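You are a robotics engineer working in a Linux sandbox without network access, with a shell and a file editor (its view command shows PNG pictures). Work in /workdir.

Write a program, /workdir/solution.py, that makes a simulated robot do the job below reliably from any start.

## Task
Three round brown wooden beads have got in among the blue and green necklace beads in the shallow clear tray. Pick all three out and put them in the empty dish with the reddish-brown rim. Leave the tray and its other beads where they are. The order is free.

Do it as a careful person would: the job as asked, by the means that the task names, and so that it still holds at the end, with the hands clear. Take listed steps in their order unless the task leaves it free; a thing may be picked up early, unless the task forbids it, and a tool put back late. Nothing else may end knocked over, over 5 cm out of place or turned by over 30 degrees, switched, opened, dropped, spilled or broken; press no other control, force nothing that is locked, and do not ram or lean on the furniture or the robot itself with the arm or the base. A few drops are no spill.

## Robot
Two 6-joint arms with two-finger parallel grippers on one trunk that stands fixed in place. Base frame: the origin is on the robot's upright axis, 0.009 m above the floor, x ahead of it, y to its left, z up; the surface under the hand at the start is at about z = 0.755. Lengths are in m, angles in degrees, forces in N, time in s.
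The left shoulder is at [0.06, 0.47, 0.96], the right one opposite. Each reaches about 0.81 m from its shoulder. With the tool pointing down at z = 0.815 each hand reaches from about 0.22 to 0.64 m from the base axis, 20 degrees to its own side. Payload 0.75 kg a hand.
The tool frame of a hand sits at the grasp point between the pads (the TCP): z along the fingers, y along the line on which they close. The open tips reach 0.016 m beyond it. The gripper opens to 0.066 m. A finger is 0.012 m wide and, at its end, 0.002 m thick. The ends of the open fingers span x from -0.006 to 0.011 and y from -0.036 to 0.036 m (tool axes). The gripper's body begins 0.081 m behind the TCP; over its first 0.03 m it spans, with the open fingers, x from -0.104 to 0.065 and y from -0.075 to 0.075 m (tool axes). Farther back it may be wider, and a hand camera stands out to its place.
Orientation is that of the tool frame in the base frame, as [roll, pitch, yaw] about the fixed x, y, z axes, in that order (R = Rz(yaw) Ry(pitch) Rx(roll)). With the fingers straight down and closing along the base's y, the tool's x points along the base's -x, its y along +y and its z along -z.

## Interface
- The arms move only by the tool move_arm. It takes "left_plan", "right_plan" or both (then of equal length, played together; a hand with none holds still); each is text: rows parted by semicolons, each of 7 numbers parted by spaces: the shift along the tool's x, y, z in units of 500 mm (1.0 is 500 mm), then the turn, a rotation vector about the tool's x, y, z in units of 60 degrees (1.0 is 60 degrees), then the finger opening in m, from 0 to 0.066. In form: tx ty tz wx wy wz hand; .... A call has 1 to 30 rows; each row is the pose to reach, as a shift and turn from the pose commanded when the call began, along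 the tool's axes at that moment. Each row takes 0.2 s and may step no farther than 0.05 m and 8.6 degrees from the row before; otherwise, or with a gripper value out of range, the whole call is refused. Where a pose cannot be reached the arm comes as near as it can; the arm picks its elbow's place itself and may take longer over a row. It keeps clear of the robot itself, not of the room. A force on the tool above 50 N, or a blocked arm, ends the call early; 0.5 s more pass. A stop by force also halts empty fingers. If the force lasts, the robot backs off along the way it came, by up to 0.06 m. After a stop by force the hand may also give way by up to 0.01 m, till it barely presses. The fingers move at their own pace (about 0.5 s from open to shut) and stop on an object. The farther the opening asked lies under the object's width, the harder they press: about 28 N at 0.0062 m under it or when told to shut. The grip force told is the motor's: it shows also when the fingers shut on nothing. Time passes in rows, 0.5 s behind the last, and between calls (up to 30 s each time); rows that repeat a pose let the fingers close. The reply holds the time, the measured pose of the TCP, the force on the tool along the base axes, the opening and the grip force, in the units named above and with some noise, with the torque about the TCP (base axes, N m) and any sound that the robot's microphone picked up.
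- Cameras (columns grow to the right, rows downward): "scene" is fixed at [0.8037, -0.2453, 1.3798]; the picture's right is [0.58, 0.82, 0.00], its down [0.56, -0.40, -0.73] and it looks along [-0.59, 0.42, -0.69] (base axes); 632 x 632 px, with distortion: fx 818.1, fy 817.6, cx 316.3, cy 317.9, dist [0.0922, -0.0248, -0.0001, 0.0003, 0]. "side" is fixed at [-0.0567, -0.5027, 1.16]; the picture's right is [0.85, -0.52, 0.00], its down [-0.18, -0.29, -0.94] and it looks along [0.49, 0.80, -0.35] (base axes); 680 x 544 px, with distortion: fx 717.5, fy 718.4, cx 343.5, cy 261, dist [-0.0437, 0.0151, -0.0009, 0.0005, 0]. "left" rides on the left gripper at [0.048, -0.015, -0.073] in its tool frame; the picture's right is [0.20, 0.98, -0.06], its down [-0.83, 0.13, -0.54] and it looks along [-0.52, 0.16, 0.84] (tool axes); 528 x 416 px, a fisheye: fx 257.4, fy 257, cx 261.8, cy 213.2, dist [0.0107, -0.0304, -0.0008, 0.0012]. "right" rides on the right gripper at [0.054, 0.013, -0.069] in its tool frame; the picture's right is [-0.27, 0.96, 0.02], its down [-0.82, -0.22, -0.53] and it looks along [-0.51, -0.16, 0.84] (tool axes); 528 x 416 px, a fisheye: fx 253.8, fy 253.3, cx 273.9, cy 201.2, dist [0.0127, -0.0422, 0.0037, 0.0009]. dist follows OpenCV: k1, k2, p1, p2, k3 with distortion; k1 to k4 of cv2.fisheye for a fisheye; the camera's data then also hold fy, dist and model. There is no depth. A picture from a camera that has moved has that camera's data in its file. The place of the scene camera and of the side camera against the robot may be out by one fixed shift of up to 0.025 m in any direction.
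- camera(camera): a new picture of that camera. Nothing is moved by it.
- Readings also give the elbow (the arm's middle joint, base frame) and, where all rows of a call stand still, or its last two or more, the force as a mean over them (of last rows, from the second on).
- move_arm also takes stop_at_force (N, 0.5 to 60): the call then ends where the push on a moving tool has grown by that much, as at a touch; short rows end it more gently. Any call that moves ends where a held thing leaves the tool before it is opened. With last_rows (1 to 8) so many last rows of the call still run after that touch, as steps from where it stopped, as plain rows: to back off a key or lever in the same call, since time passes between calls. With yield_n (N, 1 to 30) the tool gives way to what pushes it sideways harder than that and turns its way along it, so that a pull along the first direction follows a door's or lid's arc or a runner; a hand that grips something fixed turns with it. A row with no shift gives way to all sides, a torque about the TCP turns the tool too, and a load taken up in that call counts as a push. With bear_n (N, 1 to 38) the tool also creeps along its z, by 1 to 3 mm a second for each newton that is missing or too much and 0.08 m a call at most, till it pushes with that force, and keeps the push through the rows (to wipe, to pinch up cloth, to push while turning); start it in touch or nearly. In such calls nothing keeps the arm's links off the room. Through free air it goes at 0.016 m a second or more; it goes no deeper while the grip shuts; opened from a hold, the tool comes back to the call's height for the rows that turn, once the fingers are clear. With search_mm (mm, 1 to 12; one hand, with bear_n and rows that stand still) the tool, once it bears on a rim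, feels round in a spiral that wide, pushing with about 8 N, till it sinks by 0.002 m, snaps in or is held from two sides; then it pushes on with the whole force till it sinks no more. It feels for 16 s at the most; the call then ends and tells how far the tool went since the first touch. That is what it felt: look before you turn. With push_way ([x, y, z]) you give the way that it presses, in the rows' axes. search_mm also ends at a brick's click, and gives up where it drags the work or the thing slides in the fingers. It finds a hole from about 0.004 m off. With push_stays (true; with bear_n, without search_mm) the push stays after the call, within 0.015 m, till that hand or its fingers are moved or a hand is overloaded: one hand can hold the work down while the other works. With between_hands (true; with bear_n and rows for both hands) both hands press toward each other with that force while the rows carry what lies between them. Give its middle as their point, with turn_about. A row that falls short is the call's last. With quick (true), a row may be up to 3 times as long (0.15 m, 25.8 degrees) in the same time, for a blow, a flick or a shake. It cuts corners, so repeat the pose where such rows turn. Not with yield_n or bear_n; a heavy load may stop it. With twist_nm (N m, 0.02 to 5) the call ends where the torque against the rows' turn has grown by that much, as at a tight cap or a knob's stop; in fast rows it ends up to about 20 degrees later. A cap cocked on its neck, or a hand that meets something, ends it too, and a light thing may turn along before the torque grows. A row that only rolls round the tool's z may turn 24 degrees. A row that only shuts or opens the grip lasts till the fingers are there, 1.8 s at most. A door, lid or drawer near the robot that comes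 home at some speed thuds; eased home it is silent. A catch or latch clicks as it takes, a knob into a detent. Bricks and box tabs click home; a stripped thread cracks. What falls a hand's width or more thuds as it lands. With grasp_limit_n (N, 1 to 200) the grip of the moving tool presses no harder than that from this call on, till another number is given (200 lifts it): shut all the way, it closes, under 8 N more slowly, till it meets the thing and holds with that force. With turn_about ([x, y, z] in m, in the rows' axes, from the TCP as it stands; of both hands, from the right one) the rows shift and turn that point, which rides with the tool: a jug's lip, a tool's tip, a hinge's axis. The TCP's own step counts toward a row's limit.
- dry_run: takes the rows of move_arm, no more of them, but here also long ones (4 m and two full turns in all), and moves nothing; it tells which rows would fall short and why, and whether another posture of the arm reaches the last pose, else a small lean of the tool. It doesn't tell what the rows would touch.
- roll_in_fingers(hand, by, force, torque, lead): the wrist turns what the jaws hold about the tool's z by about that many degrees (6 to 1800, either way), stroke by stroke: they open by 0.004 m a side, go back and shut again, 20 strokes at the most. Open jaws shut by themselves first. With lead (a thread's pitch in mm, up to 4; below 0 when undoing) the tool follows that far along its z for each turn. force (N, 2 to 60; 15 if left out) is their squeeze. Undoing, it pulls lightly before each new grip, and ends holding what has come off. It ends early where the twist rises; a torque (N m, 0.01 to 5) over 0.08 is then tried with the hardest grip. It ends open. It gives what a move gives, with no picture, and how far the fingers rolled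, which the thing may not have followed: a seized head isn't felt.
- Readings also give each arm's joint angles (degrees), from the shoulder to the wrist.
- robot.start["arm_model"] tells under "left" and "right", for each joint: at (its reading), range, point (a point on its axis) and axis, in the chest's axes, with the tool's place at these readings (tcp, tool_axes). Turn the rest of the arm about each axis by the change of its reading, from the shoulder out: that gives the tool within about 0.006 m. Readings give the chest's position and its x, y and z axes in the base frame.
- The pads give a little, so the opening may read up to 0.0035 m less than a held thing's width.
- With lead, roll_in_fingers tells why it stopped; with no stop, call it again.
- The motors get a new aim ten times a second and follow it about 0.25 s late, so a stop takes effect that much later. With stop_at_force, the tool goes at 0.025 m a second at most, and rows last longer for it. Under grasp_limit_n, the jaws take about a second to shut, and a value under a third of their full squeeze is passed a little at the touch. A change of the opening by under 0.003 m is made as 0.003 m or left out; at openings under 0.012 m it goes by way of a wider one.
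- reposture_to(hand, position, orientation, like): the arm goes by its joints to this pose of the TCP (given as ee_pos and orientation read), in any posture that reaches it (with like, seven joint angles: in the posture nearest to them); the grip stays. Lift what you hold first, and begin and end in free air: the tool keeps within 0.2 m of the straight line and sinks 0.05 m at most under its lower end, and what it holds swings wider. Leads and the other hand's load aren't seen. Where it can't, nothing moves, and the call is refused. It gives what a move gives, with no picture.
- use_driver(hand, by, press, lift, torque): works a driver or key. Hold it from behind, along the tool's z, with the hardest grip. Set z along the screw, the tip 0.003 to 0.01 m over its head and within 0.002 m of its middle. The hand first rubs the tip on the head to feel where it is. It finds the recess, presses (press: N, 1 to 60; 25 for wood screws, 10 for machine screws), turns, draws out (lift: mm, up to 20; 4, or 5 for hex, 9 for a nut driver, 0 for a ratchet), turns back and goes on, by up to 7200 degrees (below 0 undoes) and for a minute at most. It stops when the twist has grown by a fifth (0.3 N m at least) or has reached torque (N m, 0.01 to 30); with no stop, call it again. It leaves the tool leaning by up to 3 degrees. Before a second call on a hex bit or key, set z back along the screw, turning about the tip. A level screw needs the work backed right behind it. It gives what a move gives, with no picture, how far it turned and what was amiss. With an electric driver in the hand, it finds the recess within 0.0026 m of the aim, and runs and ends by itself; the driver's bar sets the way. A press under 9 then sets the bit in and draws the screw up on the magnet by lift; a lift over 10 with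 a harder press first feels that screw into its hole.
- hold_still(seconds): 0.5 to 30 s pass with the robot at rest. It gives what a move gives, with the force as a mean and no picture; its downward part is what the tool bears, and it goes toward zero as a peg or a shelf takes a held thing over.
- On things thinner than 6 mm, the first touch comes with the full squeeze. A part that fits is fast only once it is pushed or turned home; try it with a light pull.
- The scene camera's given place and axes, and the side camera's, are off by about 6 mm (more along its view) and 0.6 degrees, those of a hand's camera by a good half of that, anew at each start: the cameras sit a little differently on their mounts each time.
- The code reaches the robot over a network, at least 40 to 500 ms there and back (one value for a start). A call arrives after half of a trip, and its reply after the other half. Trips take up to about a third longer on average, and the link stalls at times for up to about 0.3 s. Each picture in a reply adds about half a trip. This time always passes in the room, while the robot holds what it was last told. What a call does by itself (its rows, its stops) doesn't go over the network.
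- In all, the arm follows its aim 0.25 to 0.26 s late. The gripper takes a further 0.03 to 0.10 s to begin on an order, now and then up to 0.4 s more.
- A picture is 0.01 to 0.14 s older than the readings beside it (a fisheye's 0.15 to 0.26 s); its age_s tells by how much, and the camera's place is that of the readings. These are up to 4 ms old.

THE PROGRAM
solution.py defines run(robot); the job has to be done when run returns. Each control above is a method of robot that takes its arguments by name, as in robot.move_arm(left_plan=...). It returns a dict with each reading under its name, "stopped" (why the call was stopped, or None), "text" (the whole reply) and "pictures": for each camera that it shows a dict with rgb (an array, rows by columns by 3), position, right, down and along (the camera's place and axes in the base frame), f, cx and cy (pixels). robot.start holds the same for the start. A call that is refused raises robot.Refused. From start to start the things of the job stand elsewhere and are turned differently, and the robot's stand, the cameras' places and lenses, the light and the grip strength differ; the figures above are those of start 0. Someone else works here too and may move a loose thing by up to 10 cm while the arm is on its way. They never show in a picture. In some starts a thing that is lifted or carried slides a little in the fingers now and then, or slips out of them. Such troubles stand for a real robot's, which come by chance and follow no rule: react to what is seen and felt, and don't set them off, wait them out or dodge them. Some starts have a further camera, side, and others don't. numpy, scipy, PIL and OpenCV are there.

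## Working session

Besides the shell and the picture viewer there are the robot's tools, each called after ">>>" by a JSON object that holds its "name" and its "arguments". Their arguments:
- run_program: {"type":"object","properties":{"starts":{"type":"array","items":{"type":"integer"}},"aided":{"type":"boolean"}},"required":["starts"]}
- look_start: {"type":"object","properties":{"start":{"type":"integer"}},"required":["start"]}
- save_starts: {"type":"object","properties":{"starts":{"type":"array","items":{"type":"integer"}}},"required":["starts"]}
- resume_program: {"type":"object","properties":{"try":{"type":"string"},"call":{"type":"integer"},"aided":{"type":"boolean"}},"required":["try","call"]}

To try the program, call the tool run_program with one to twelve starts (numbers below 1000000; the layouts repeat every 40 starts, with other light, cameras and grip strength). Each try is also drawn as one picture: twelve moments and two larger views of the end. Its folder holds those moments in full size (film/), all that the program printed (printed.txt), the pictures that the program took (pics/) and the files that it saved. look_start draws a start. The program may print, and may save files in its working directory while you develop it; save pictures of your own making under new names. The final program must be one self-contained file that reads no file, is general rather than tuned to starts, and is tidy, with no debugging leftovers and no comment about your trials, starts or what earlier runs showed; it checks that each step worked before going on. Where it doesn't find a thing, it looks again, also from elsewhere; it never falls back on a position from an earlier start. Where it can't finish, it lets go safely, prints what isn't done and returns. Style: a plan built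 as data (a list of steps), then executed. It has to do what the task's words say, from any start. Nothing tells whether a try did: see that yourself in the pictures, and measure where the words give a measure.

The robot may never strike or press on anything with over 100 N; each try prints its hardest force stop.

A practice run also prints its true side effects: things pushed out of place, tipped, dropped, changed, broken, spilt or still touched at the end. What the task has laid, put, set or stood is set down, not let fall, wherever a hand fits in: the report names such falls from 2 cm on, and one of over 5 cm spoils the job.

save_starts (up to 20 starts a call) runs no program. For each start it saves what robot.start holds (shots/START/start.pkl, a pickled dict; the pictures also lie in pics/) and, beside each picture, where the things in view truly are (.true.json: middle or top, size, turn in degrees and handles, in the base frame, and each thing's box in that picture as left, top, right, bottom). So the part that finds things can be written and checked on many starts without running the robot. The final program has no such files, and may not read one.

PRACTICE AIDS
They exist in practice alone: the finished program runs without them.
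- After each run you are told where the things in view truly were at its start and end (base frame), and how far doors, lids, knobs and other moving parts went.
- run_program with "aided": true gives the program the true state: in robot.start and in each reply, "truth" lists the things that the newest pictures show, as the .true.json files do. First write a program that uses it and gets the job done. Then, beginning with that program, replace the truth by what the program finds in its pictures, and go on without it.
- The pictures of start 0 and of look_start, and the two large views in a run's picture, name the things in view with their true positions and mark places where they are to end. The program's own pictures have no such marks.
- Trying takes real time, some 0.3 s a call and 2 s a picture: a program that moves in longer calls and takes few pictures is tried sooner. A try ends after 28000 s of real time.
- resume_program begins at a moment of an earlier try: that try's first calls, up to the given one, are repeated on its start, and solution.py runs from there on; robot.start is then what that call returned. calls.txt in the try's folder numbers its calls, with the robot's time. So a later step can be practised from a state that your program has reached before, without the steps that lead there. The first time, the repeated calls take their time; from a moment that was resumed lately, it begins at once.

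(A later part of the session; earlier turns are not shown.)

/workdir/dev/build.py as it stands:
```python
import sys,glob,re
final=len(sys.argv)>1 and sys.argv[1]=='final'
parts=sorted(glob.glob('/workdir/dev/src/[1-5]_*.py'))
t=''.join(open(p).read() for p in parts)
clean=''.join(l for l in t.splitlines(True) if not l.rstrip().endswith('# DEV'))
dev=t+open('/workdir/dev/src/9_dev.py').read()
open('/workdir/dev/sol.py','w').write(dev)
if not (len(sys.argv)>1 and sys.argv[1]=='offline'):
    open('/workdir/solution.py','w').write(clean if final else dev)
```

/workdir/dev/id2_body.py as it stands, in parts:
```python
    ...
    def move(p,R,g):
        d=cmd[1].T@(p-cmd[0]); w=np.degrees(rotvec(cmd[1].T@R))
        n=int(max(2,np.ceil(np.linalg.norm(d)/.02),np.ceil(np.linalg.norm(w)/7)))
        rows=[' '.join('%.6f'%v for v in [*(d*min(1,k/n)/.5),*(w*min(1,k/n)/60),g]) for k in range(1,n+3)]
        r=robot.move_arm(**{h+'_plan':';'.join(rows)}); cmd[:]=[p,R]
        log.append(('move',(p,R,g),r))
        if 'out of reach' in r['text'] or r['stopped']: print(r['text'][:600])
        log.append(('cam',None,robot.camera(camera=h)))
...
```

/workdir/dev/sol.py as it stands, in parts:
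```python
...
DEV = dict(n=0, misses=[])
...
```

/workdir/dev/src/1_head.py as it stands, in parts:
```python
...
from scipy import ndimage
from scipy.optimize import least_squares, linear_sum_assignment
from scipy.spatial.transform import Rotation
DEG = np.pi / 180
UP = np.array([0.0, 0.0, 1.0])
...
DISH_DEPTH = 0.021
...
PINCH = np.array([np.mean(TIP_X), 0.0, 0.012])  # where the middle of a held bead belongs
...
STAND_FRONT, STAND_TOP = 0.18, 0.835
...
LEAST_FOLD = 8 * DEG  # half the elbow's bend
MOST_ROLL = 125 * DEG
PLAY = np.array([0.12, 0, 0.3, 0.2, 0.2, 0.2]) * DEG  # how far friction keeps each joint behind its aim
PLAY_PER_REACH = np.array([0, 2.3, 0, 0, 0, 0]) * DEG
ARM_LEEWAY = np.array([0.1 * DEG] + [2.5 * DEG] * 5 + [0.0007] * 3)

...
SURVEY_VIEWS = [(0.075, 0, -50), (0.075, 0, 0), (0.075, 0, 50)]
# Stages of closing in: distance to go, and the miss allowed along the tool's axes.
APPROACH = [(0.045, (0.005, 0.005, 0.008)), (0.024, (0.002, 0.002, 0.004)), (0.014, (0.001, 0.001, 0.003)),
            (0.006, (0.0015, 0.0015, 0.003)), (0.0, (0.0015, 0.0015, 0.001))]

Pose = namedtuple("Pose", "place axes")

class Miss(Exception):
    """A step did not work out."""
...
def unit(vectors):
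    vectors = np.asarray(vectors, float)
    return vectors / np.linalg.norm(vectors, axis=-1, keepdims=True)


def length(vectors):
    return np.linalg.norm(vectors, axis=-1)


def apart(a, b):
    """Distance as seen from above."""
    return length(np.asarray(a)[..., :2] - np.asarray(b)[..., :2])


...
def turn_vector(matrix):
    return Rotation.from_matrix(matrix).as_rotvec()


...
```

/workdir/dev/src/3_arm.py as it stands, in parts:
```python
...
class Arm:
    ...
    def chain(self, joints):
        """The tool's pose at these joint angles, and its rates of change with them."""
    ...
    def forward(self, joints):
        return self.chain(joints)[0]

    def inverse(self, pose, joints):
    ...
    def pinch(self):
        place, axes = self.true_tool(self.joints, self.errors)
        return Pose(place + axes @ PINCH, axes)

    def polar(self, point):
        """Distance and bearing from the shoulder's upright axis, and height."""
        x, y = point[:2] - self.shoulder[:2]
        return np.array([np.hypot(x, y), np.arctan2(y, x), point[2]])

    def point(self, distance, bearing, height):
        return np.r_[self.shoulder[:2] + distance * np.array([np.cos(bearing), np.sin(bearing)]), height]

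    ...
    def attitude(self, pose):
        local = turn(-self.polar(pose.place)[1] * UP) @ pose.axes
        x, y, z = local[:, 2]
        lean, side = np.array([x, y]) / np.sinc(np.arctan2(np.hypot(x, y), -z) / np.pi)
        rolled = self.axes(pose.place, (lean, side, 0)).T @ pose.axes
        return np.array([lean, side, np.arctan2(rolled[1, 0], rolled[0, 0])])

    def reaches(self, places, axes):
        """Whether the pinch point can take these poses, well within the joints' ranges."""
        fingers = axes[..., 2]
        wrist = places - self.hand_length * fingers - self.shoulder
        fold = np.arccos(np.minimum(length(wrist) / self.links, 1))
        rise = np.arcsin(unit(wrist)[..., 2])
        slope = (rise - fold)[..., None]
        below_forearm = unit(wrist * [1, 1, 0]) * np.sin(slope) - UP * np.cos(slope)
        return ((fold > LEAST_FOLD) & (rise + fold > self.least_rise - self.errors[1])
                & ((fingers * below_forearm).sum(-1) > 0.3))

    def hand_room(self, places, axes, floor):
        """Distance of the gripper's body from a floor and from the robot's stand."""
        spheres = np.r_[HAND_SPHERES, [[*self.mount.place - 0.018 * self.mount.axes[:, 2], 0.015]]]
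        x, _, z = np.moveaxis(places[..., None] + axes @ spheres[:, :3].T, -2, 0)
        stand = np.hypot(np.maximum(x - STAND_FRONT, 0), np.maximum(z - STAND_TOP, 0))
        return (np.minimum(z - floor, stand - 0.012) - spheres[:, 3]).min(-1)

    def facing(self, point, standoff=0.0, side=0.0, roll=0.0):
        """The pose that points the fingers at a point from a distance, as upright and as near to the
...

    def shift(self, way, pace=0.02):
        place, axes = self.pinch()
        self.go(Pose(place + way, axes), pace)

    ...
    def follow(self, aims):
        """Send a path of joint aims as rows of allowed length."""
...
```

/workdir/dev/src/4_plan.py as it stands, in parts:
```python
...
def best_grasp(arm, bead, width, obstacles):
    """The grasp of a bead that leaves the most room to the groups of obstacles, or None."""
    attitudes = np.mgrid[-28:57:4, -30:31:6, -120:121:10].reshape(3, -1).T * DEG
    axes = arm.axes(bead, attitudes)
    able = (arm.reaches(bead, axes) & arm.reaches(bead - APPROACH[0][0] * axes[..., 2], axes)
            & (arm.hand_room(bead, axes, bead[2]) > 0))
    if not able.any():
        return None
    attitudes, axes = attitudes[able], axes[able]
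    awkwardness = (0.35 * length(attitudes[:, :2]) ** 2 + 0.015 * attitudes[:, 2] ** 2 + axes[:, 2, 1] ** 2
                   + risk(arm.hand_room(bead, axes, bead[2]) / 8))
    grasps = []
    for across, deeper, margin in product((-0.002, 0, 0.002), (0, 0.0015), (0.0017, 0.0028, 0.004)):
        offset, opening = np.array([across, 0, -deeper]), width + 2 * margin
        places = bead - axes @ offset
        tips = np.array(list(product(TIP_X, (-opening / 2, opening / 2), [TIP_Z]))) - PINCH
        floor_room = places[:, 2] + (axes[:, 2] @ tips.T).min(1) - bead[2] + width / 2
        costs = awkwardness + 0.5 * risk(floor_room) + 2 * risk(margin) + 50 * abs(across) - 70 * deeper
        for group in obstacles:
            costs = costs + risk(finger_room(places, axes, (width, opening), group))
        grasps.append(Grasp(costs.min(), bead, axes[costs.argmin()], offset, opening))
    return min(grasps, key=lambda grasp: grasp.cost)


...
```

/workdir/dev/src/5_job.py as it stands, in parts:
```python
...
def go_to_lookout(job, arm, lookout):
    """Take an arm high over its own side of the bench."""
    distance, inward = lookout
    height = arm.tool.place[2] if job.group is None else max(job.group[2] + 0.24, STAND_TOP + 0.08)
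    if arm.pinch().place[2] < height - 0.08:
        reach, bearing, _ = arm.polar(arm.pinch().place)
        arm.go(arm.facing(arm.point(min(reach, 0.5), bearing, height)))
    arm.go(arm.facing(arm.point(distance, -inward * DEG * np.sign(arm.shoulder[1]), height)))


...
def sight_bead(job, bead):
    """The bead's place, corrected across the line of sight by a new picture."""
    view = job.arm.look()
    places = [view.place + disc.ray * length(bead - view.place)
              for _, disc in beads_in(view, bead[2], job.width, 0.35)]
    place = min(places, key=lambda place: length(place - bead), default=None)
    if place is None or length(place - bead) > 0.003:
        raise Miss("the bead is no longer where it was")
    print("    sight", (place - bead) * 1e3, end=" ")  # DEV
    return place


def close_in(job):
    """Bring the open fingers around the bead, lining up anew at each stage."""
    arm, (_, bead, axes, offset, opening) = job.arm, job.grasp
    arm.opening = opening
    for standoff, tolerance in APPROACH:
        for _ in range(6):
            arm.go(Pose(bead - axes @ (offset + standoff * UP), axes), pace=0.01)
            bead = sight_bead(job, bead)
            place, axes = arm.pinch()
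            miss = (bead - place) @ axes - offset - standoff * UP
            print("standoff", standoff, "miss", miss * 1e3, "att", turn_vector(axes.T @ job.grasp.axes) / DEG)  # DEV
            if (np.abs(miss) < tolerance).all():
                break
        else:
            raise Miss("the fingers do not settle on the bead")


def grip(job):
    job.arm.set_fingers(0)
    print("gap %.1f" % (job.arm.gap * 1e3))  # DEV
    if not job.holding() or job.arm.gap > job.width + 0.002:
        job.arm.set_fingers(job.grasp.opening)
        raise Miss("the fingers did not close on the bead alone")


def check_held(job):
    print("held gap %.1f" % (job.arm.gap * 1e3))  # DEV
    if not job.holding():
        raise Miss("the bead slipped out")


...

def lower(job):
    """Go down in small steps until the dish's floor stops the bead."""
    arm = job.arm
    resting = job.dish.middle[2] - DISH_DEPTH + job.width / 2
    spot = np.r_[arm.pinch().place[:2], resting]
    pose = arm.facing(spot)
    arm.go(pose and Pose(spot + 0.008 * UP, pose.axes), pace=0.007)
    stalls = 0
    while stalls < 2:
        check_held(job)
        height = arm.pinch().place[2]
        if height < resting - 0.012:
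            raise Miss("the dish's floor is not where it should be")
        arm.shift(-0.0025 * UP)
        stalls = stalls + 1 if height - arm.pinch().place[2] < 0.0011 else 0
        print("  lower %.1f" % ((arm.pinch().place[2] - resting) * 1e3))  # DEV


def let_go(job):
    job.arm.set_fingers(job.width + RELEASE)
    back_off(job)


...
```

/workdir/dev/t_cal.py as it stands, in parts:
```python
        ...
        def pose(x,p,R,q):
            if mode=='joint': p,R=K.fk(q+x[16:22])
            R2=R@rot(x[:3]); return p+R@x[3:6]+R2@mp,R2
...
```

```bash
cd /workdir/dev; python - <<'EOF'
p='/workdir/dev/src/3_arm.py'; t=open(p).read()
a=t.index("        slope = (rise - fold)");b=t.index("    def hand_room")
t=t[:a]+'''        outward, slope = (fingers * unit(wrist * [1, 1, 0])).sum(-1), rise - fold
        along_forearm = outward * np.cos(slope) + fingers[..., 2] * np.sin(slope)
        below_forearm = outward * np.sin(slope) - fingers[..., 2] * np.cos(slope)
        return ((fold > LEAST_FOLD) & (rise + fold > self.least_rise - self.errors[1])
                & (below_forearm > 0.3) & (along_forearm > -0.45))

'''+t[b:]
a=t.index("    def go(");b=t.index("    def shift(")
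t=t[:a]+'''    def joints_for(self, pose, near):
        tool = Pose(pose.place - pose.axes @ (PINCH + self.errors[6:]), pose.axes)
        return self.inverse(tool, near + self.errors[:6]) - self.errors[:6]

    def go(self, pose, pace=0.02):
        """Bring the pinch point to a pose, on an arc around the shoulder."""
        if pose is None:
            raise Miss("the place is out of reach")
        now = self.pinch()
        start, end = (np.r_[self.polar(p.place), self.attitude(p)] for p in (now, pose))
        rows = max(length(pose.place - now.place) / pace, length((end - start)[[1, 3, 4, 5]]) / (4.5 * DEG))
        path = [self.joints]
        for phase in np.linspace(0, np.pi, int(rows) + 3)[1:]:
            state = start + (end - start) * (1 - np.cos(phase)) / 2
            place = self.point(*state[:3])
            path.append(self.joints_for(Pose(place, self.axes(place, state[3:])), path[-1]))
        self.drive(path, 15)

    def nudge(self, pose, tolerance):
        """A short, exact move. A joint that reverses lands less surely, so a little of the attitude,
        and of the tolerance along the tool's axes, is given up to keep the joints going their way."""
        exact = self.joints_for(pose, self.joints) - self.joints
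        rates = self.chain(self.joints + self.errors[:6])[1]
        weighted = np.r_[3 * (rates[:3].T @ pose.axes / tolerance).T, rates[3:] / (0.6 * DEG)]

        def option(signs):
            sizes, miss = nnls(weighted * signs, weighted @ exact, maxiter=200)
            return miss ** 2 + REVERSAL_COSTS @ (self.slack * signs <= 0), sizes * signs

        step = min(map(option, product((-1, 1), repeat=6)), key=lambda costed: costed[0])[1]
        self.drive(self.joints + np.outer((0, 0.2, 0.65, 1), step), 100)

    def drive(self, path, keenness):
        """Follow a path of joint angles, with each aim leading its joint by what friction takes."""
        lead, aims = self.aim - self.joints - self.slack, []
        for joints, step in zip(path[1:], np.diff(path, axis=0)):
            place, axes = self.forward(joints)
            play = PLAY + PLAY_PER_REACH * apart(place - self.hand_length * axes[:, 2], self.shoulder)
            self.slack = np.clip(self.slack + keenness * step, -play, play)
            aims.append(np.clip(joints + lead + self.slack, self.lowest, self.highest))
        self.follow(aims + aims[-1:] * 2)

'''+t[b:]
open(p,'w').write(t)
p='/workdir/dev/src/1_head.py'; t=open(p).read()
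t=t.replace("least_squares, linear_sum_assignment","least_squares, linear_sum_assignment, nnls")
t=t.replace("PLAY = np.array([0.12, 0, 0.3, 0.2, 0.2, 0.2])","PLAY = np.array([0.12, 0, 0.42, 0.2, 0.25, 0.2])")
t=t.replace("ARM_LEEWAY =","REVERSAL_COSTS = np.array([1, 25, 8, 1, 3, 0])\nARM_LEEWAY =")
t=t.replace("(0.0, (0.0015, 0.0015, 0.001))","(0.0, (0.0015, 0.0015, 0.0012))")
open(p,'w').write(t)
p='/workdir/dev/src/5_job.py'; t=open(p).read()
t=t.replace("max(job.group[2] + 0.24, STAND_TOP + 0.08)","max(job.group[2] + 0.28, STAND_TOP + 0.08)")
a=t.index("def close_in(");b=t.index("def grip(")
t=t[:a]+'''def close_in(job):
    """Bring the open fingers around the bead, lining up anew at each stage."""
    arm, (_, bead, axes, offset, opening) = job.arm, job.grasp
    arm.opening = opening
    arm.go(Pose(bead - axes @ (offset + RUN_UP * UP), axes))
    bead = sight_bead(job, bead)
    for standoff, tolerance in APPROACH:
        for _ in range(6):
            arm.nudge(Pose(bead - axes @ (offset + standoff * UP), axes), tolerance)
            bead = sight_bead(job, bead)
            miss = (bead - arm.pinch().place) @ axes - offset - standoff * UP
            print("standoff", standoff, "miss", np.round(miss * 1e3, 1), "att", np.round(turn_vector(arm.pinch().axes.T @ axes) / DEG, 1), np.sign(arm.slack).astype(int))  # DEV
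            if (np.abs(miss) < tolerance).all():
                break
        else:
            raise Miss("the fingers do not settle on the bead")


'''+t[b:]
t=t.replace('print("    sight", (place - bead) * 1e3, end=" ")','print("    sight", np.round((place - bead) * 1e3, 1), end=" ")')
a=t.index("def lower(");b=t.index("def let_go(")
t=t[:a]+'''def lower(job):
    """Go down in small steps until the dish's floor stops the bead, then ease off."""
    arm = job.arm
    spot = np.r_[arm.pinch().place[:2], job.dish.middle[2] - DISH_DEPTH + job.width / 2]
    axes = (arm.facing(spot - 0.008 * UP) or arm.pinch()).axes
    arm.go(Pose(spot + 0.011 * UP, axes), pace=0.007)
    stalls, easy_aim = 0, arm.aim
    while stalls < 2:
        height = arm.pinch().place[2]
        if height < spot[2] - 0.012:
            raise Miss("the dish's floor is not where it should be")
        arm.nudge(Pose(arm.pinch().place - 0.0025 * UP, arm.pinch().axes), 0.001)
        check_held(job)
        if height - arm.pinch().place[2] < 0.0011:
            stalls += 1
        else:
            stalls, easy_aim = 0, arm.aim
        print("  lower %.1f" % ((arm.pinch().place[2] - spot[2]) * 1e3))  # DEV
    arm.follow([easy_aim])


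'''+t[b:]
t=t.replace('''    print("held gap %.1f" % (job.arm.gap * 1e3))  # DEV''','''    print("held %.1f" % (job.arm.gap * 1e3), end=" ")  # DEV''')
open(p,'w').write(t)
p='/workdir/dev/src/4_plan.py'; t=open(p).read()
t=t.replace("APPROACH[0][0]","RUN_UP")
open(p,'w').write(t)
p='/workdir/dev/src/1_head.py'; t=open(p).read()
a=t.index("# Stages of closing");b=t.index("Pose = namedtuple")
t=t[:a]+'''RUN_UP = 0.05
# Stages of closing in from there: distance to go, and the miss allowed along the tool's axes.
APPROACH = [(0.03, (0.003, 0.003, 0.006)), (0.015, (0.0012, 0.001, 0.003)),
            (0.007, (0.0015, 0.0015, 0.003)), (0.0, (0.0015, 0.0018, 0.0012))]

'''+t[b:]
open(p,'w').write(t)
EOF
python build.py
```

```text
(no output)
```

>>> {"name": "run_program", "arguments": {"starts": [7,9,21,32]}}

```text
start 7: the program ran to its end; ended at 583 s after 342 calls; force stops 0; side effects: none; picture: runs/007_start7/film.png
truly, at the start (base frame, m): wooden bead middle [0.772, 0.266, 0.809], turned 93.0 degrees; sorting dish top [0.482, 0.067, 0.803], turned -92.0 degrees; wooden bead middle [0.729, 0.255, 0.809], turned -165.0 degrees; wooden bead middle [0.717, 0.286, 0.809], turned 109.0 degrees; bead tray middle [0.746, 0.262, 0.807], turned 93.0 degrees; sorting dish middle [0.482, 0.067, 0.812], turned -92.0 degrees; faceted bead middle [0.608, -0.053, 0.805], turned 38.0 degrees; pearl bead middle [0.609, -0.063, 0.804], turned -100.0 degrees; pearl bead middle [0.617, -0.059, 0.804], turned 122.0 degrees; pearl bead middle [0.618, -0.05, 0.804], turned 75.0 degrees; pearl bead middle [0.616, -0.067, 0.804], turned -174.0 degrees; small crystal bead middle [0.624, -0.056, 0.803], turned 149.0 degrees; crystal bead middle [0.624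, -0.064, 0.804], turned 112.0 degrees; pearl bead middle [0.623, -0.072, 0.804], turned -137.0 degrees; pearl bead middle [0.629, -0.05, 0.804], turned 48.0 degrees; oval bead middle [0.628, -0.082, 0.807], turned 1.0 degrees
truly, at the end (base frame, m): wooden bead middle [0.426, 0.06, 0.813], turned 107.0 degrees; sorting dish top [0.459, 0.054, 0.803], turned -97.0 degrees; wooden bead middle [0.444, 0.048, 0.812], turned 132.0 degrees; wooden bead middle [0.473, 0.042, 0.812], turned 70.0 degrees; bead tray middle [0.745, 0.262, 0.807], turned 93.0 degrees; tare key of the scale middle [0.509, 0.574, 0.819], slid to -0.0 (shut 0.0, open 0.002); power key of the scale middle [0.501, 0.649, 0.819], slid to -0.0 (shut 0.0, open 0.002); bead scale middle [0.554, 0.616, 0.811], turned -84.0 degrees; large pearl bead middle [0.636, 0.476, 0.809], turned -13.0 degrees; large pearl bead middle [0.64, 0.489, 0.809], turned 24.0 degrees; large pearl bead middle [0.641, 0.455, 0.809], turned 24.0 degrees; large pearl bead middle [0.645, 0.467, 0.809], turned 98.0 degrees
truly, parts that move: tare key of the scale slides from 0 (shut) to 2 (open) mm: -0 at the start, -0 to -0 on the way, -0 at the end; power key of the scale slides from 0 (shut) to 2 (open) mm: -0 at the start, -0 to -0 on the way, -0 at the end
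-0.3]     sight [-0.2 -0.2 -0.1] standoff 0.03 miss [ 1.  -0.2  5. ] att [-0.6  2.3 -0.1] [-1 -1  1  1 -1 -1]
    sight [-0.5  0.2 -0.6] standoff 0.015 miss [-2.1 -3.1 -2.8] att [ 0.3 -0.6  0.2] [ 1  1 -1 -1  1  1]
    sight [ 0.2 -0.   0.3] standoff 0.015 miss [-1.5 -0.3 -3.2] att [ 0.5 -0.7 -0. ] [ 1  1 -1 -1  1  1]
    sight [0.  0.1 0. ] standoff 0.015 miss [-1.3  0.5 -1.5] att [ 0.5 -0.9 -0.1] [ 1  1 -1 -1  1  1]
    sight [0. 0. 0.] standoff 0.015 miss [3.2 1.9 3.2] att [ 0.4 -0.4 -0.3] [ 1  1 -1 -1  1  1]
    sight [-0.  -0.3  0. ] standoff 0.015 miss [ 0.9 -0.9 -0.6] att [ 0.9 -0.5  0. ] [ 1  1 -1 -1  1  1]
    sight [-0.2  0.1 -0.2] standoff 0.007 miss [-2.8 -0.3  0.9] att [ 0.5 -1.1  0. ] [ 1  1 -1  1  1 -1]
    sight [-0.5  0.  -0.6] standoff 0.007 miss [ 1.9  0.8 -0.1] att [ 0.2 -0.4 -0.1] [ 1  1 -1  1  1 -1]
    sight [-0.2 -0.2 -0.2] standoff 0.007 miss [ 0.4  0.7 -0.3] att [-0.2 -0.9  0.1] [-1  1 -1  1  1 -1]
    sight [-0.1 -0.1 -0.1] standoff 0.0 miss [-0.2 -0.2 -0.7] att [-0.3 -0.9  0. ] [-1  1 -1  1  1 -1]
== grip
gap 18.4
== lift
held 18.4 == carry
held 18.2 ring Ring(middle=array([0.4532, 0.0551, 0.8202]), radius=np.float64(0.05569999999999997), score=0.49155640602111816)
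held 18.2 ring Ring(middle=array([0.4532, 0.0536, 0.8202]), radius=np.float64(0.05569999999999997), score=0.5766512155532837)
== lower
held 18.2   lower 3.2
held 18.2   lower 4.9
held 18.2   lower 0.4
held 18.0   lower 0.1
held 18.0   lower -0.0
== let go
== confirm
ring Ring(middle=array([0.4547, 0.0526, 0.8202]), radius=np.float64(0.05659999999999997), score=0.8364306092262268)
ring Ring(middle=array([0.4527, 0.0546, 0.8202]), radius=np.float64(0.05659999999999997), score=0.7602705955505371)
dish [0.4538 0.0535 0.8194] scatter 0.68
in dish Ring(middle=array([0.4538, 0.0535, 0.8194]), radius=np.float64(0.05661127696927761), score=0.9721255302429199) [array([0.4216, 0.0586, 0.8075]), array([0.4392, 0.0468, 0.8075]), array([0.4686, 0.0407, 0.8075])]
== withdraw
Done: all three wooden beads lie in the dish.
SUMMARY calls 343 time 582.9 cpu 46 ['close in: the bead is no longer where it was', 'close in: the bead is no longer where it was', 'close in: the bead is no longer where it was', 'close in: the bead is no longer where it was', 'close in: the bead is no longer where it was', 'survey: the pictures of the beads do not agree', 'close in: the bead is no longer where it was', 'close in: the bead is no longer where it was', 'close in: the bead is no longer where it was']

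start 9: the program ran to its end; ended at 531 s after 261 calls; force stops 0; side effects: none; picture: runs/007_start9/film.png
truly, at the start (base frame, m): wooden bead middle [0.715, 0.141, 0.88], turned -2.0 degrees; sorting dish top [0.426, -0.044, 0.873], turned 155.0 degrees; wooden bead middle [0.695, 0.182, 0.88], turned 24.0 degrees; wooden bead middle [0.72, 0.195, 0.88], turned -159.0 degrees; bead tray middle [0.704, 0.166, 0.877], turned 15.0 degrees; sorting dish middle [0.426, -0.044, 0.883], turned 155.0 degrees; small crystal bead middle [0.582, -0.195, 0.873], turned 23.0 degrees; pearl bead middle [0.579, -0.21, 0.875], turned -41.0 degrees; crystal bead middle [0.589, -0.19, 0.875], turned -51.0 degrees; speckled bead middle [0.587, -0.202, 0.876], turned 60.0 degrees; pearl bead middle [0.582, -0.218, 0.875], turned -115.0 degrees; pearl bead middle [0.588, -0.212, 0.875], turned 97.0 degrees; pearl bead middle [0.595, -0.197, 0.875], turned -152.0 degrees; faceted bead middle [0.582, -0.232, 0.876], turned -14.0 degrees; pearl bead middle [0.596, -0.205, 0.875], turned 134.0 degrees; faceted bead middle [0.602, -0.189, 0.876], turned -14.0 degrees
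truly, at the end (base frame, m): wooden bead middle [0.714, 0.142, 0.881], turned -2.0 degrees; sorting dish top [0.427, -0.046, 0.873], turned 155.0 degrees; wooden bead middle [0.428, -0.055, 0.884], turned 7.0 degrees; wooden bead middle [0.521, 0.066, 0.878], turned 109.0 degrees; bead tray middle [0.703, 0.167, 0.877], turned 15.0 degrees; tare key of the scale middle [0.568, 0.513, 0.889], slid to -0.0 (shut 0.0, open 0.002)
truly, parts that move: tare key of the scale slides from 0 (shut) to 2 (open) mm: -0 at the start, -0 to -0 on the way, -0 at the end; power key of the scale slides from 0 (shut) to 2 (open) mm: -0 at the start, -0 to -0 on the way, -0 at the end; leaf of the tweezers turns from 0 (shut) to 5 (open) degrees: -0 at the start, -0 to -0 on the way, -0 at the end
,  0.923]), radius=np.float64(0.044), score=0.1450759768486023)
inspect the dish: the hand camera does not see the dish
== back off
== locate
rings [(array([0.942, 0.154, 0.915]), 0.21), (array([ 0.424, -0.068,  0.915]), 0.31), (array([ 0.424, -0.076,  0.915]), 0.49), (array([ 0.426, -0.056,  0.915]), 0.49)]
group [0.513  0.0328 0.916 ] dish Ring(middle=array([ 0.426, -0.056,  0.915]), radius=np.float64(0.058399999999999994), score=0.4926854074001312)
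== choose the arm
arm left [np.float64(-0.01), np.float64(0.31)]
== inspect the dish
ring Ring(middle=array([ 0.405, -0.032,  0.915]), radius=np.float64(0.044), score=0.22552354633808136)
inspect the dish: the hand camera does not see the dish
== back off
== locate
rings [(array([0.882, 0.154, 0.931]), 0.21), (array([ 0.87 , -0.04 ,  0.931]), 0.15), (array([ 0.432, -0.052,  0.931]), 0.48), (array([ 0.43 , -0.078,  0.931]), 0.45)]
group [0.7107 0.1217 0.908 ] dish Ring(middle=array([ 0.432, -0.052,  0.931]), radius=np.float64(0.058399999999999994), score=0.47688132524490356)
== choose the arm
arm left [np.float64(0.52), np.float64(10.88)]
== inspect the dish
ring Ring(middle=array([ 0.414, -0.016,  0.931]), radius=np.float64(0.044), score=0.1344391405582428)
inspect the dish: the hand camera does not see the dish
== back off
== withdraw
Not done: 2 of the wooden beads are not in the dish.
SUMMARY calls 262 time 530.8 cpu 48 ["call 86: ['stopped in row 18 (left hand): the held thing left the tool; the commanded pose is now the measured one']", 'carry: the arm stopped: stopped in row 18 (left hand): the held thing left the tool; the commande', 'inspect the dish: the pictures of the dish do not agree', 'inspect the dish: the hand camera does not see the dish', 'inspect the dish: the hand camera does not see the dish', 'inspect the dish: the hand camera does not see the dish', 'inspect the dish: the hand camera does not see the dish', 'inspect the dish: the hand camera does not see the dish', 'inspect the dish: the hand camera does not see the dish', 'inspect the dish: the hand camera does not see the dish', 'inspect the dish: the hand camera does not see the dish', 'inspect the dish: the hand camera does not see the dish', 'inspect the dish: the hand camera does not see the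 dish', 'inspect the dish: the hand camera does not see the dish', 'inspect the dish: the hand camera does not see the dish', 'inspect the dish: the hand camera does not see the dish', 'inspect the dish: the hand camera does not see the dish']

start 21: the program ran to its end; ended at 264 s after 141 calls; force stops 0; side effects: none; picture: runs/007_start21/film.png
truly, at the start (base frame, m): wooden bead middle [0.553, 0.113, 0.671], turned -57.0 degrees; sorting dish top [0.247, 0.051, 0.666], turned -154.0 degrees; wooden bead middle [0.515, 0.099, 0.671], turned -64.0 degrees; wooden bead middle [0.514, 0.121, 0.671], turned -42.0 degrees; bead tray middle [0.53, 0.106, 0.669], turned 98.0 degrees; sorting dish middle [0.247, 0.051, 0.673], turned -154.0 degrees; large pearl bead middle [0.387, 0.285, 0.671], turned 132.0 degrees; large pearl bead middle [0.379, 0.294, 0.671], turned 58.0 degrees; large pearl bead middle [0.383, 0.274, 0.671], turned -53.0 degrees; large pearl bead middle [0.375, 0.283, 0.671], turned -16.0 degrees; large pearl bead middle [0.368, 0.292, 0.671], turned -53.0 degrees; large pearl bead middle [0.371, 0.272, 0.671], turned -154.0 degrees; large pearl bead middle [0.364, 0.281, 0.671], turned -117.0 degrees; large pearl bead middle [0.378, 0.263, 0.671], turned 169.0 degrees; large pearl bead middle [0.356, 0.29, 0.671], turned 21.0 degrees; large pearl bead middle [0.36, 0.27, 0.671], turned 95.0 degrees
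truly, at the end (base frame, m): wooden bead middle [0.229, 0.053, 0.674], turned -116.0 degrees; sorting dish top [0.252, 0.049, 0.666], turned -155.0 degrees; wooden bead middle [0.264, 0.068, 0.674], turned -85.0 degrees; wooden bead middle [0.248, 0.039, 0.674], turned -46.0 degrees; bead tray middle [0.53, 0.106, 0.669], turned 98.0 degrees; power key of the scale middle [0.32, 0.499, 0.68], slid to -0.0 (shut 0.0, open 0.001); tare key of the scale middle [0.327, 0.43, 0.68], slid to -0.0 (shut 0.0, open 0.001); bead scale middle [0.369, 0.469, 0.673], turned -84.0 degrees; lid middle [0.409, 0.758, 0.828], turned -58.0 degrees; large pearl bead middle [0.356, 0.29, 0.671], turned 21.0 degrees; large pearl bead middle [0.368, 0.292, 0.671], turned -53.0 degrees; large pearl bead middle [0.379, 0.294, 0.671], turned 58.0 degrees; large pearl bead middle [0.352, 0.279, 0.671], turned -16.0 degrees; large pearl bead middle [0.364, 0.281, 0.671], turned -117.0 degrees; large pearl bead middle [0.375, 0.283, 0.671], turned -16.0 degrees; large pearl bead middle [0.387, 0.285, 0.671], turned 132.0 degrees
truly, parts that move: power key of the scale slides from 0 (shut) to 1 (open) mm: -0 at the start, -0 to -0 on the way, -0 at the end; tare key of the scale slides from 0 (shut) to 1 (open) mm: -0 at the start, -0 to -0 on the way, -0 at the end
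held 16.5 == carry
held 16.5 ring Ring(middle=array([0.2387, 0.0412, 0.6888]), radius=np.float64(0.05209999999999998), score=0.6314016580581665)
== lower
held 16.5   lower 7.4
held 16.5   lower 4.3
held 16.5   lower 2.6
held 16.5   lower 2.2
held 16.5   lower 2.0
== let go
== confirm
ring Ring(middle=array([0.2427, 0.0417, 0.6888]), radius=np.float64(0.05209999999999998), score=0.8146882057189941)
ring Ring(middle=array([0.2432, 0.0417, 0.6888]), radius=np.float64(0.05209999999999998), score=0.8281095027923584)
dish [0.2432 0.0417 0.6888] scatter 0.00
in dish Ring(middle=array([0.2432, 0.0417, 0.6888]), radius=np.float64(0.0524), score=0.947254478931427) [array([0.2201, 0.0468, 0.6763]), array([0.2386, 0.0318, 0.6763])]
== survey
nearby [0.5088 0.0905 0.668 ]
sightings [[0], [0], [0]]
fit [[0.5071 0.0921 0.6776]] w 17.04 [ 0.      0.5565 -2.1768  0.9822  4.0527 -0.9187] [ 0.2376 -0.0253  0.241 ] scatter 0.18
tray score 0.54 small 13
== choose a grasp
grasp cost 0.54 [  4. -12. -10.] [-2.  0.  0.] open 22.6
room [2.3, 2.4, 1000.0]
== close in
    sight [ 0.2 -0.3  0.2]     sight [ 0.  -0.4  0.2] standoff 0.03 miss [-3.1 -1.9  2.1] att [ 0.3  2.  -0.1] [ 1 -1  1  1 -1 -1]
    sight [-0. -0. -0.] standoff 0.03 miss [-1.3  1.2  2. ] att [-0.3  2.5  0. ] [ 1 -1  1  1 -1 -1]
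    sight [-0.4  0.4 -0.3] standoff 0.015 miss [0.5 0.1 0.3] att [-0.7 -0.  -0.2] [ 1  1 -1  1  1  1]
    sight [ 0.   0.1 -0. ] standoff 0.007 miss [ 0.1 -0.9  0. ] att [ 0.  -0.2 -0.1] [ 1  1 -1 -1  1  1]
    sight [-0.1  0.1 -0.1] standoff 0.0 miss [-0.4 -0.   0.8] att [ 0.  -0.3 -0.1] [ 1  1 -1 -1  1  1]
== grip
gap 17.1
== lift
held 17.1 == carry
held 17.1 ring Ring(middle=array([0.2432, 0.0432, 0.6888]), radius=np.float64(0.05209999999999998), score=0.5485647320747375)
== lower
held 17.1   lower 7.8
held 17.1   lower 5.3
held 16.8   lower 3.6
held 16.8   lower 3.1
held 16.8   lower 3.1
== let go
== confirm
ring Ring(middle=array([0.2442, 0.0392, 0.6888]), radius=np.float64(0.05209999999999998), score=0.7842519283294678)
ring Ring(middle=array([0.2437, 0.0397, 0.6888]), radius=np.float64(0.05209999999999998), score=0.8214402794837952)
dish [0.2437 0.0395 0.6893] scatter 0.20
in dish Ring(middle=array([0.2437, 0.0395, 0.6893]), radius=np.float64(0.052231094928700796), score=0.9430919885635376) [array([0.2208, 0.0453, 0.6769]), array([0.2561, 0.0592, 0.6769]), array([0.239 , 0.0302, 0.6769])]
== withdraw
Done: all three wooden beads lie in the dish.
SUMMARY calls 142 time 264.0 cpu 15 []

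start 32: the program ran to its end; ended at 366 s after 180 calls; force stops 0; side effects: none; picture: runs/007_start32/film.png
truly, at the start (base frame, m): wooden bead middle [0.539, 0.198, 0.736], turned 179.0 degrees; sorting dish top [0.374, -0.142, 0.73], turned 166.0 degrees; wooden bead middle [0.559, 0.16, 0.736], turned -178.0 degrees; wooden bead middle [0.521, 0.143, 0.736], turned -73.0 degrees; bead tray middle [0.549, 0.175, 0.734], turned -164.0 degrees; sorting dish middle [0.374, -0.142, 0.738], turned 166.0 degrees; large pearl bead middle [0.45, 0.288, 0.736], turned -8.0 degrees; large pearl bead middle [0.462, 0.284, 0.736], turned -82.0 degrees; large pearl bead middle [0.474, 0.28, 0.736], turned 29.0 degrees; tare key of the scale middle [0.389, 0.43, 0.746], slid to -0.0 (shut 0.0, open 0.002); large pearl bead middle [0.441, 0.28, 0.736], turned -45.0 degrees; large pearl bead middle [0.452, 0.276, 0.736], turned -146.0 degrees; large pearl bead middle [0.464, 0.272, 0.736], turned -45.0 degrees; large pearl bead middle [0.476, 0.268, 0.736], turned 103.0 degrees; large pearl bead middle [0.443, 0.268, 0.736], turned 66.0 degrees; large pearl bead middle [0.455, 0.264, 0.736], turned 177.0 degrees
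truly, at the end (base frame, m): wooden bead middle [0.366, -0.138, 0.739], turned -178.0 degrees; sorting dish top [0.377, -0.137, 0.73], turned 166.0 degrees; wooden bead middle [0.389, -0.153, 0.739], turned 169.0 degrees; wooden bead middle [0.403, -0.125, 0.738], turned -52.0 degrees; bead tray middle [0.548, 0.175, 0.734], turned -165.0 degrees; power key of the scale middle [0.368, 0.501, 0.746], slid to -0.0 (shut 0.0, open 0.002); tare key of the scale middle [0.389, 0.43, 0.746], slid to -0.0 (shut 0.0, open 0.002); bead scale middle [0.425, 0.479, 0.738], turned -74.0 degrees; large pearl bead middle [0.45, 0.288, 0.736], turned -8.0 degrees; large pearl bead middle [0.441, 0.28, 0.736], turned -45.0 degrees; tweezers middle [0.511, -0.378, 0.731], turned -17.0 degrees; large pearl bead middle [0.462, 0.284, 0.736], turned -82.0 degrees; large pearl bead middle [0.452, 0.276, 0.736], turned -146.0 degrees; leaf of the tweezers middle [0.506, -0.371, 0.731], turned to -0.0 degrees (shut 0.0, open 5.0); large pearl bead middle [0.443, 0.268, 0.736], turned 66.0 degrees; large pearl bead middle [0.433, 0.26, 0.736], turned -8.0 degrees
truly, parts that move: tare key of the scale slides from 0 (shut) to 2 (open) mm: -0 at the start, -0 to -0 on the way, -0 at the end; leaf of the tweezers turns from 0 (shut) to 5 (open) degrees: -0 at the start, -0 to -0 on the way, -0 at the end; power key of the scale slides from 0 (shut) to 2 (open) mm: -0 at the start, -0 to -0 on the way, -0 at the end
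8 -0.8  0.1] [ 1  1 -1  1 -1  1]
    sight [-0.1  0.1 -0. ] standoff 0.015 miss [-1.3  0.7 -3.1] att [-1.8 -1.6  0. ] [ 1  1 -1  1  1 -1]
    sight [-0.   0.1 -0.1] standoff 0.015 miss [-1.9  1.4 -2.9] att [-2.  -1.7  0. ] [ 1  1 -1  1  1  1]
    sight [-0.  -0.3  0.2] standoff 0.015 miss [ 0.7  0.1 -0.6] att [-1.6 -1.3 -0. ] [ 1  1 -1  1  1  1]
close in: the bead is no longer where it was
== back off
== survey
nearby [0.5063 0.1282 0.74  ]
sightings [[0], [0], [0]]
fit [[0.5074 0.128  0.7345]] w 18.28 [-0.     -0.0243 -0.0075  4.8245  1.4134 -0.4538] [-0.1288  0.2354  0.1125] scatter 0.26
tray score 0.53 small 13
== choose a grasp
grasp cost 1.34 [ -4. -18.  40.] [0. 0. 0.] open 21.7
room [0.5, 15.0, 1000.0]
== close in
    sight [ 0. -0.  0.]     sight [ 0.1 -0.4  0.2] standoff 0.03 miss [ 2.9 -2.9  4. ] att [ 0.4  0.2 -0.2] [ 1  1 -1  1 -1 -1]
    sight [-0.2  0.2 -0.2] standoff 0.015 miss [-1.8 -0.3 -2.4] att [-0.9 -0.9  0.2] [ 1  1 -1  1 -1  1]
    sight [-0.1  0.1 -0. ] standoff 0.015 miss [ 0.9  0.5 -1.1] att [-1.2 -0.9 -0.2] [ 1  1 -1  1 -1 -1]
    sight [ 0.2 -0.1  0.1] standoff 0.007 miss [ 2.  -0.5  2.1] att [-0.7 -0.5 -0.1] [ 1  1 -1  1 -1  1]
    sight [ 0.   0.1 -0. ] standoff 0.007 miss [ 0.5 -0.3 -2.2] att [-1.3 -0.9  0. ] [ 1  1 -1  1 -1  1]
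    sight [-0.   0.1 -0. ] standoff 0.0 miss [ 1.3 -0.4  1.7] att [-1.2 -0.8 -0.1] [ 1  1 -1  1 -1 -1]
    sight [ 0.2  0.2 -0.1] standoff 0.0 miss [ 1.  -0.2 -0.3] att [-1.2 -0.8  0.4] [ 1  1 -1  1 -1  1]
== grip
gap 18.1
== lift
held 18.1 == carry
held 18.1 ring Ring(middle=array([ 0.3551, -0.1512,  0.7461]), radius=np.float64(0.05659999999999997), score=0.48423245549201965)
== lower
held 18.1   lower 12.0
held 18.1   lower 10.6
held 18.1   lower 7.0
held 18.1   lower 7.1
held 18.1   lower 3.2
held 18.1   lower 3.1
held 18.1   lower 3.1
== let go
== confirm
ring Ring(middle=array([ 0.3551, -0.1487,  0.7461]), radius=np.float64(0.05659999999999997), score=0.851416826248169)
ring Ring(middle=array([ 0.3551, -0.1487,  0.7461]), radius=np.float64(0.05659999999999997), score=0.8383809328079224)
dish [ 0.3556 -0.1491  0.7453] scatter 0.17
in dish Ring(middle=array([ 0.3556, -0.1491,  0.7453]), radius=np.float64(0.05656229864471384), score=0.9669557213783264) [array([ 0.3445, -0.1501,  0.7334]), array([ 0.3678, -0.1668,  0.7334]), array([ 0.3827, -0.1377,  0.7334])]
== withdraw
Done: all three wooden beads lie in the dish.
SUMMARY calls 181 time 365.6 cpu 19 ['close in: the bead is no longer where it was']
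```

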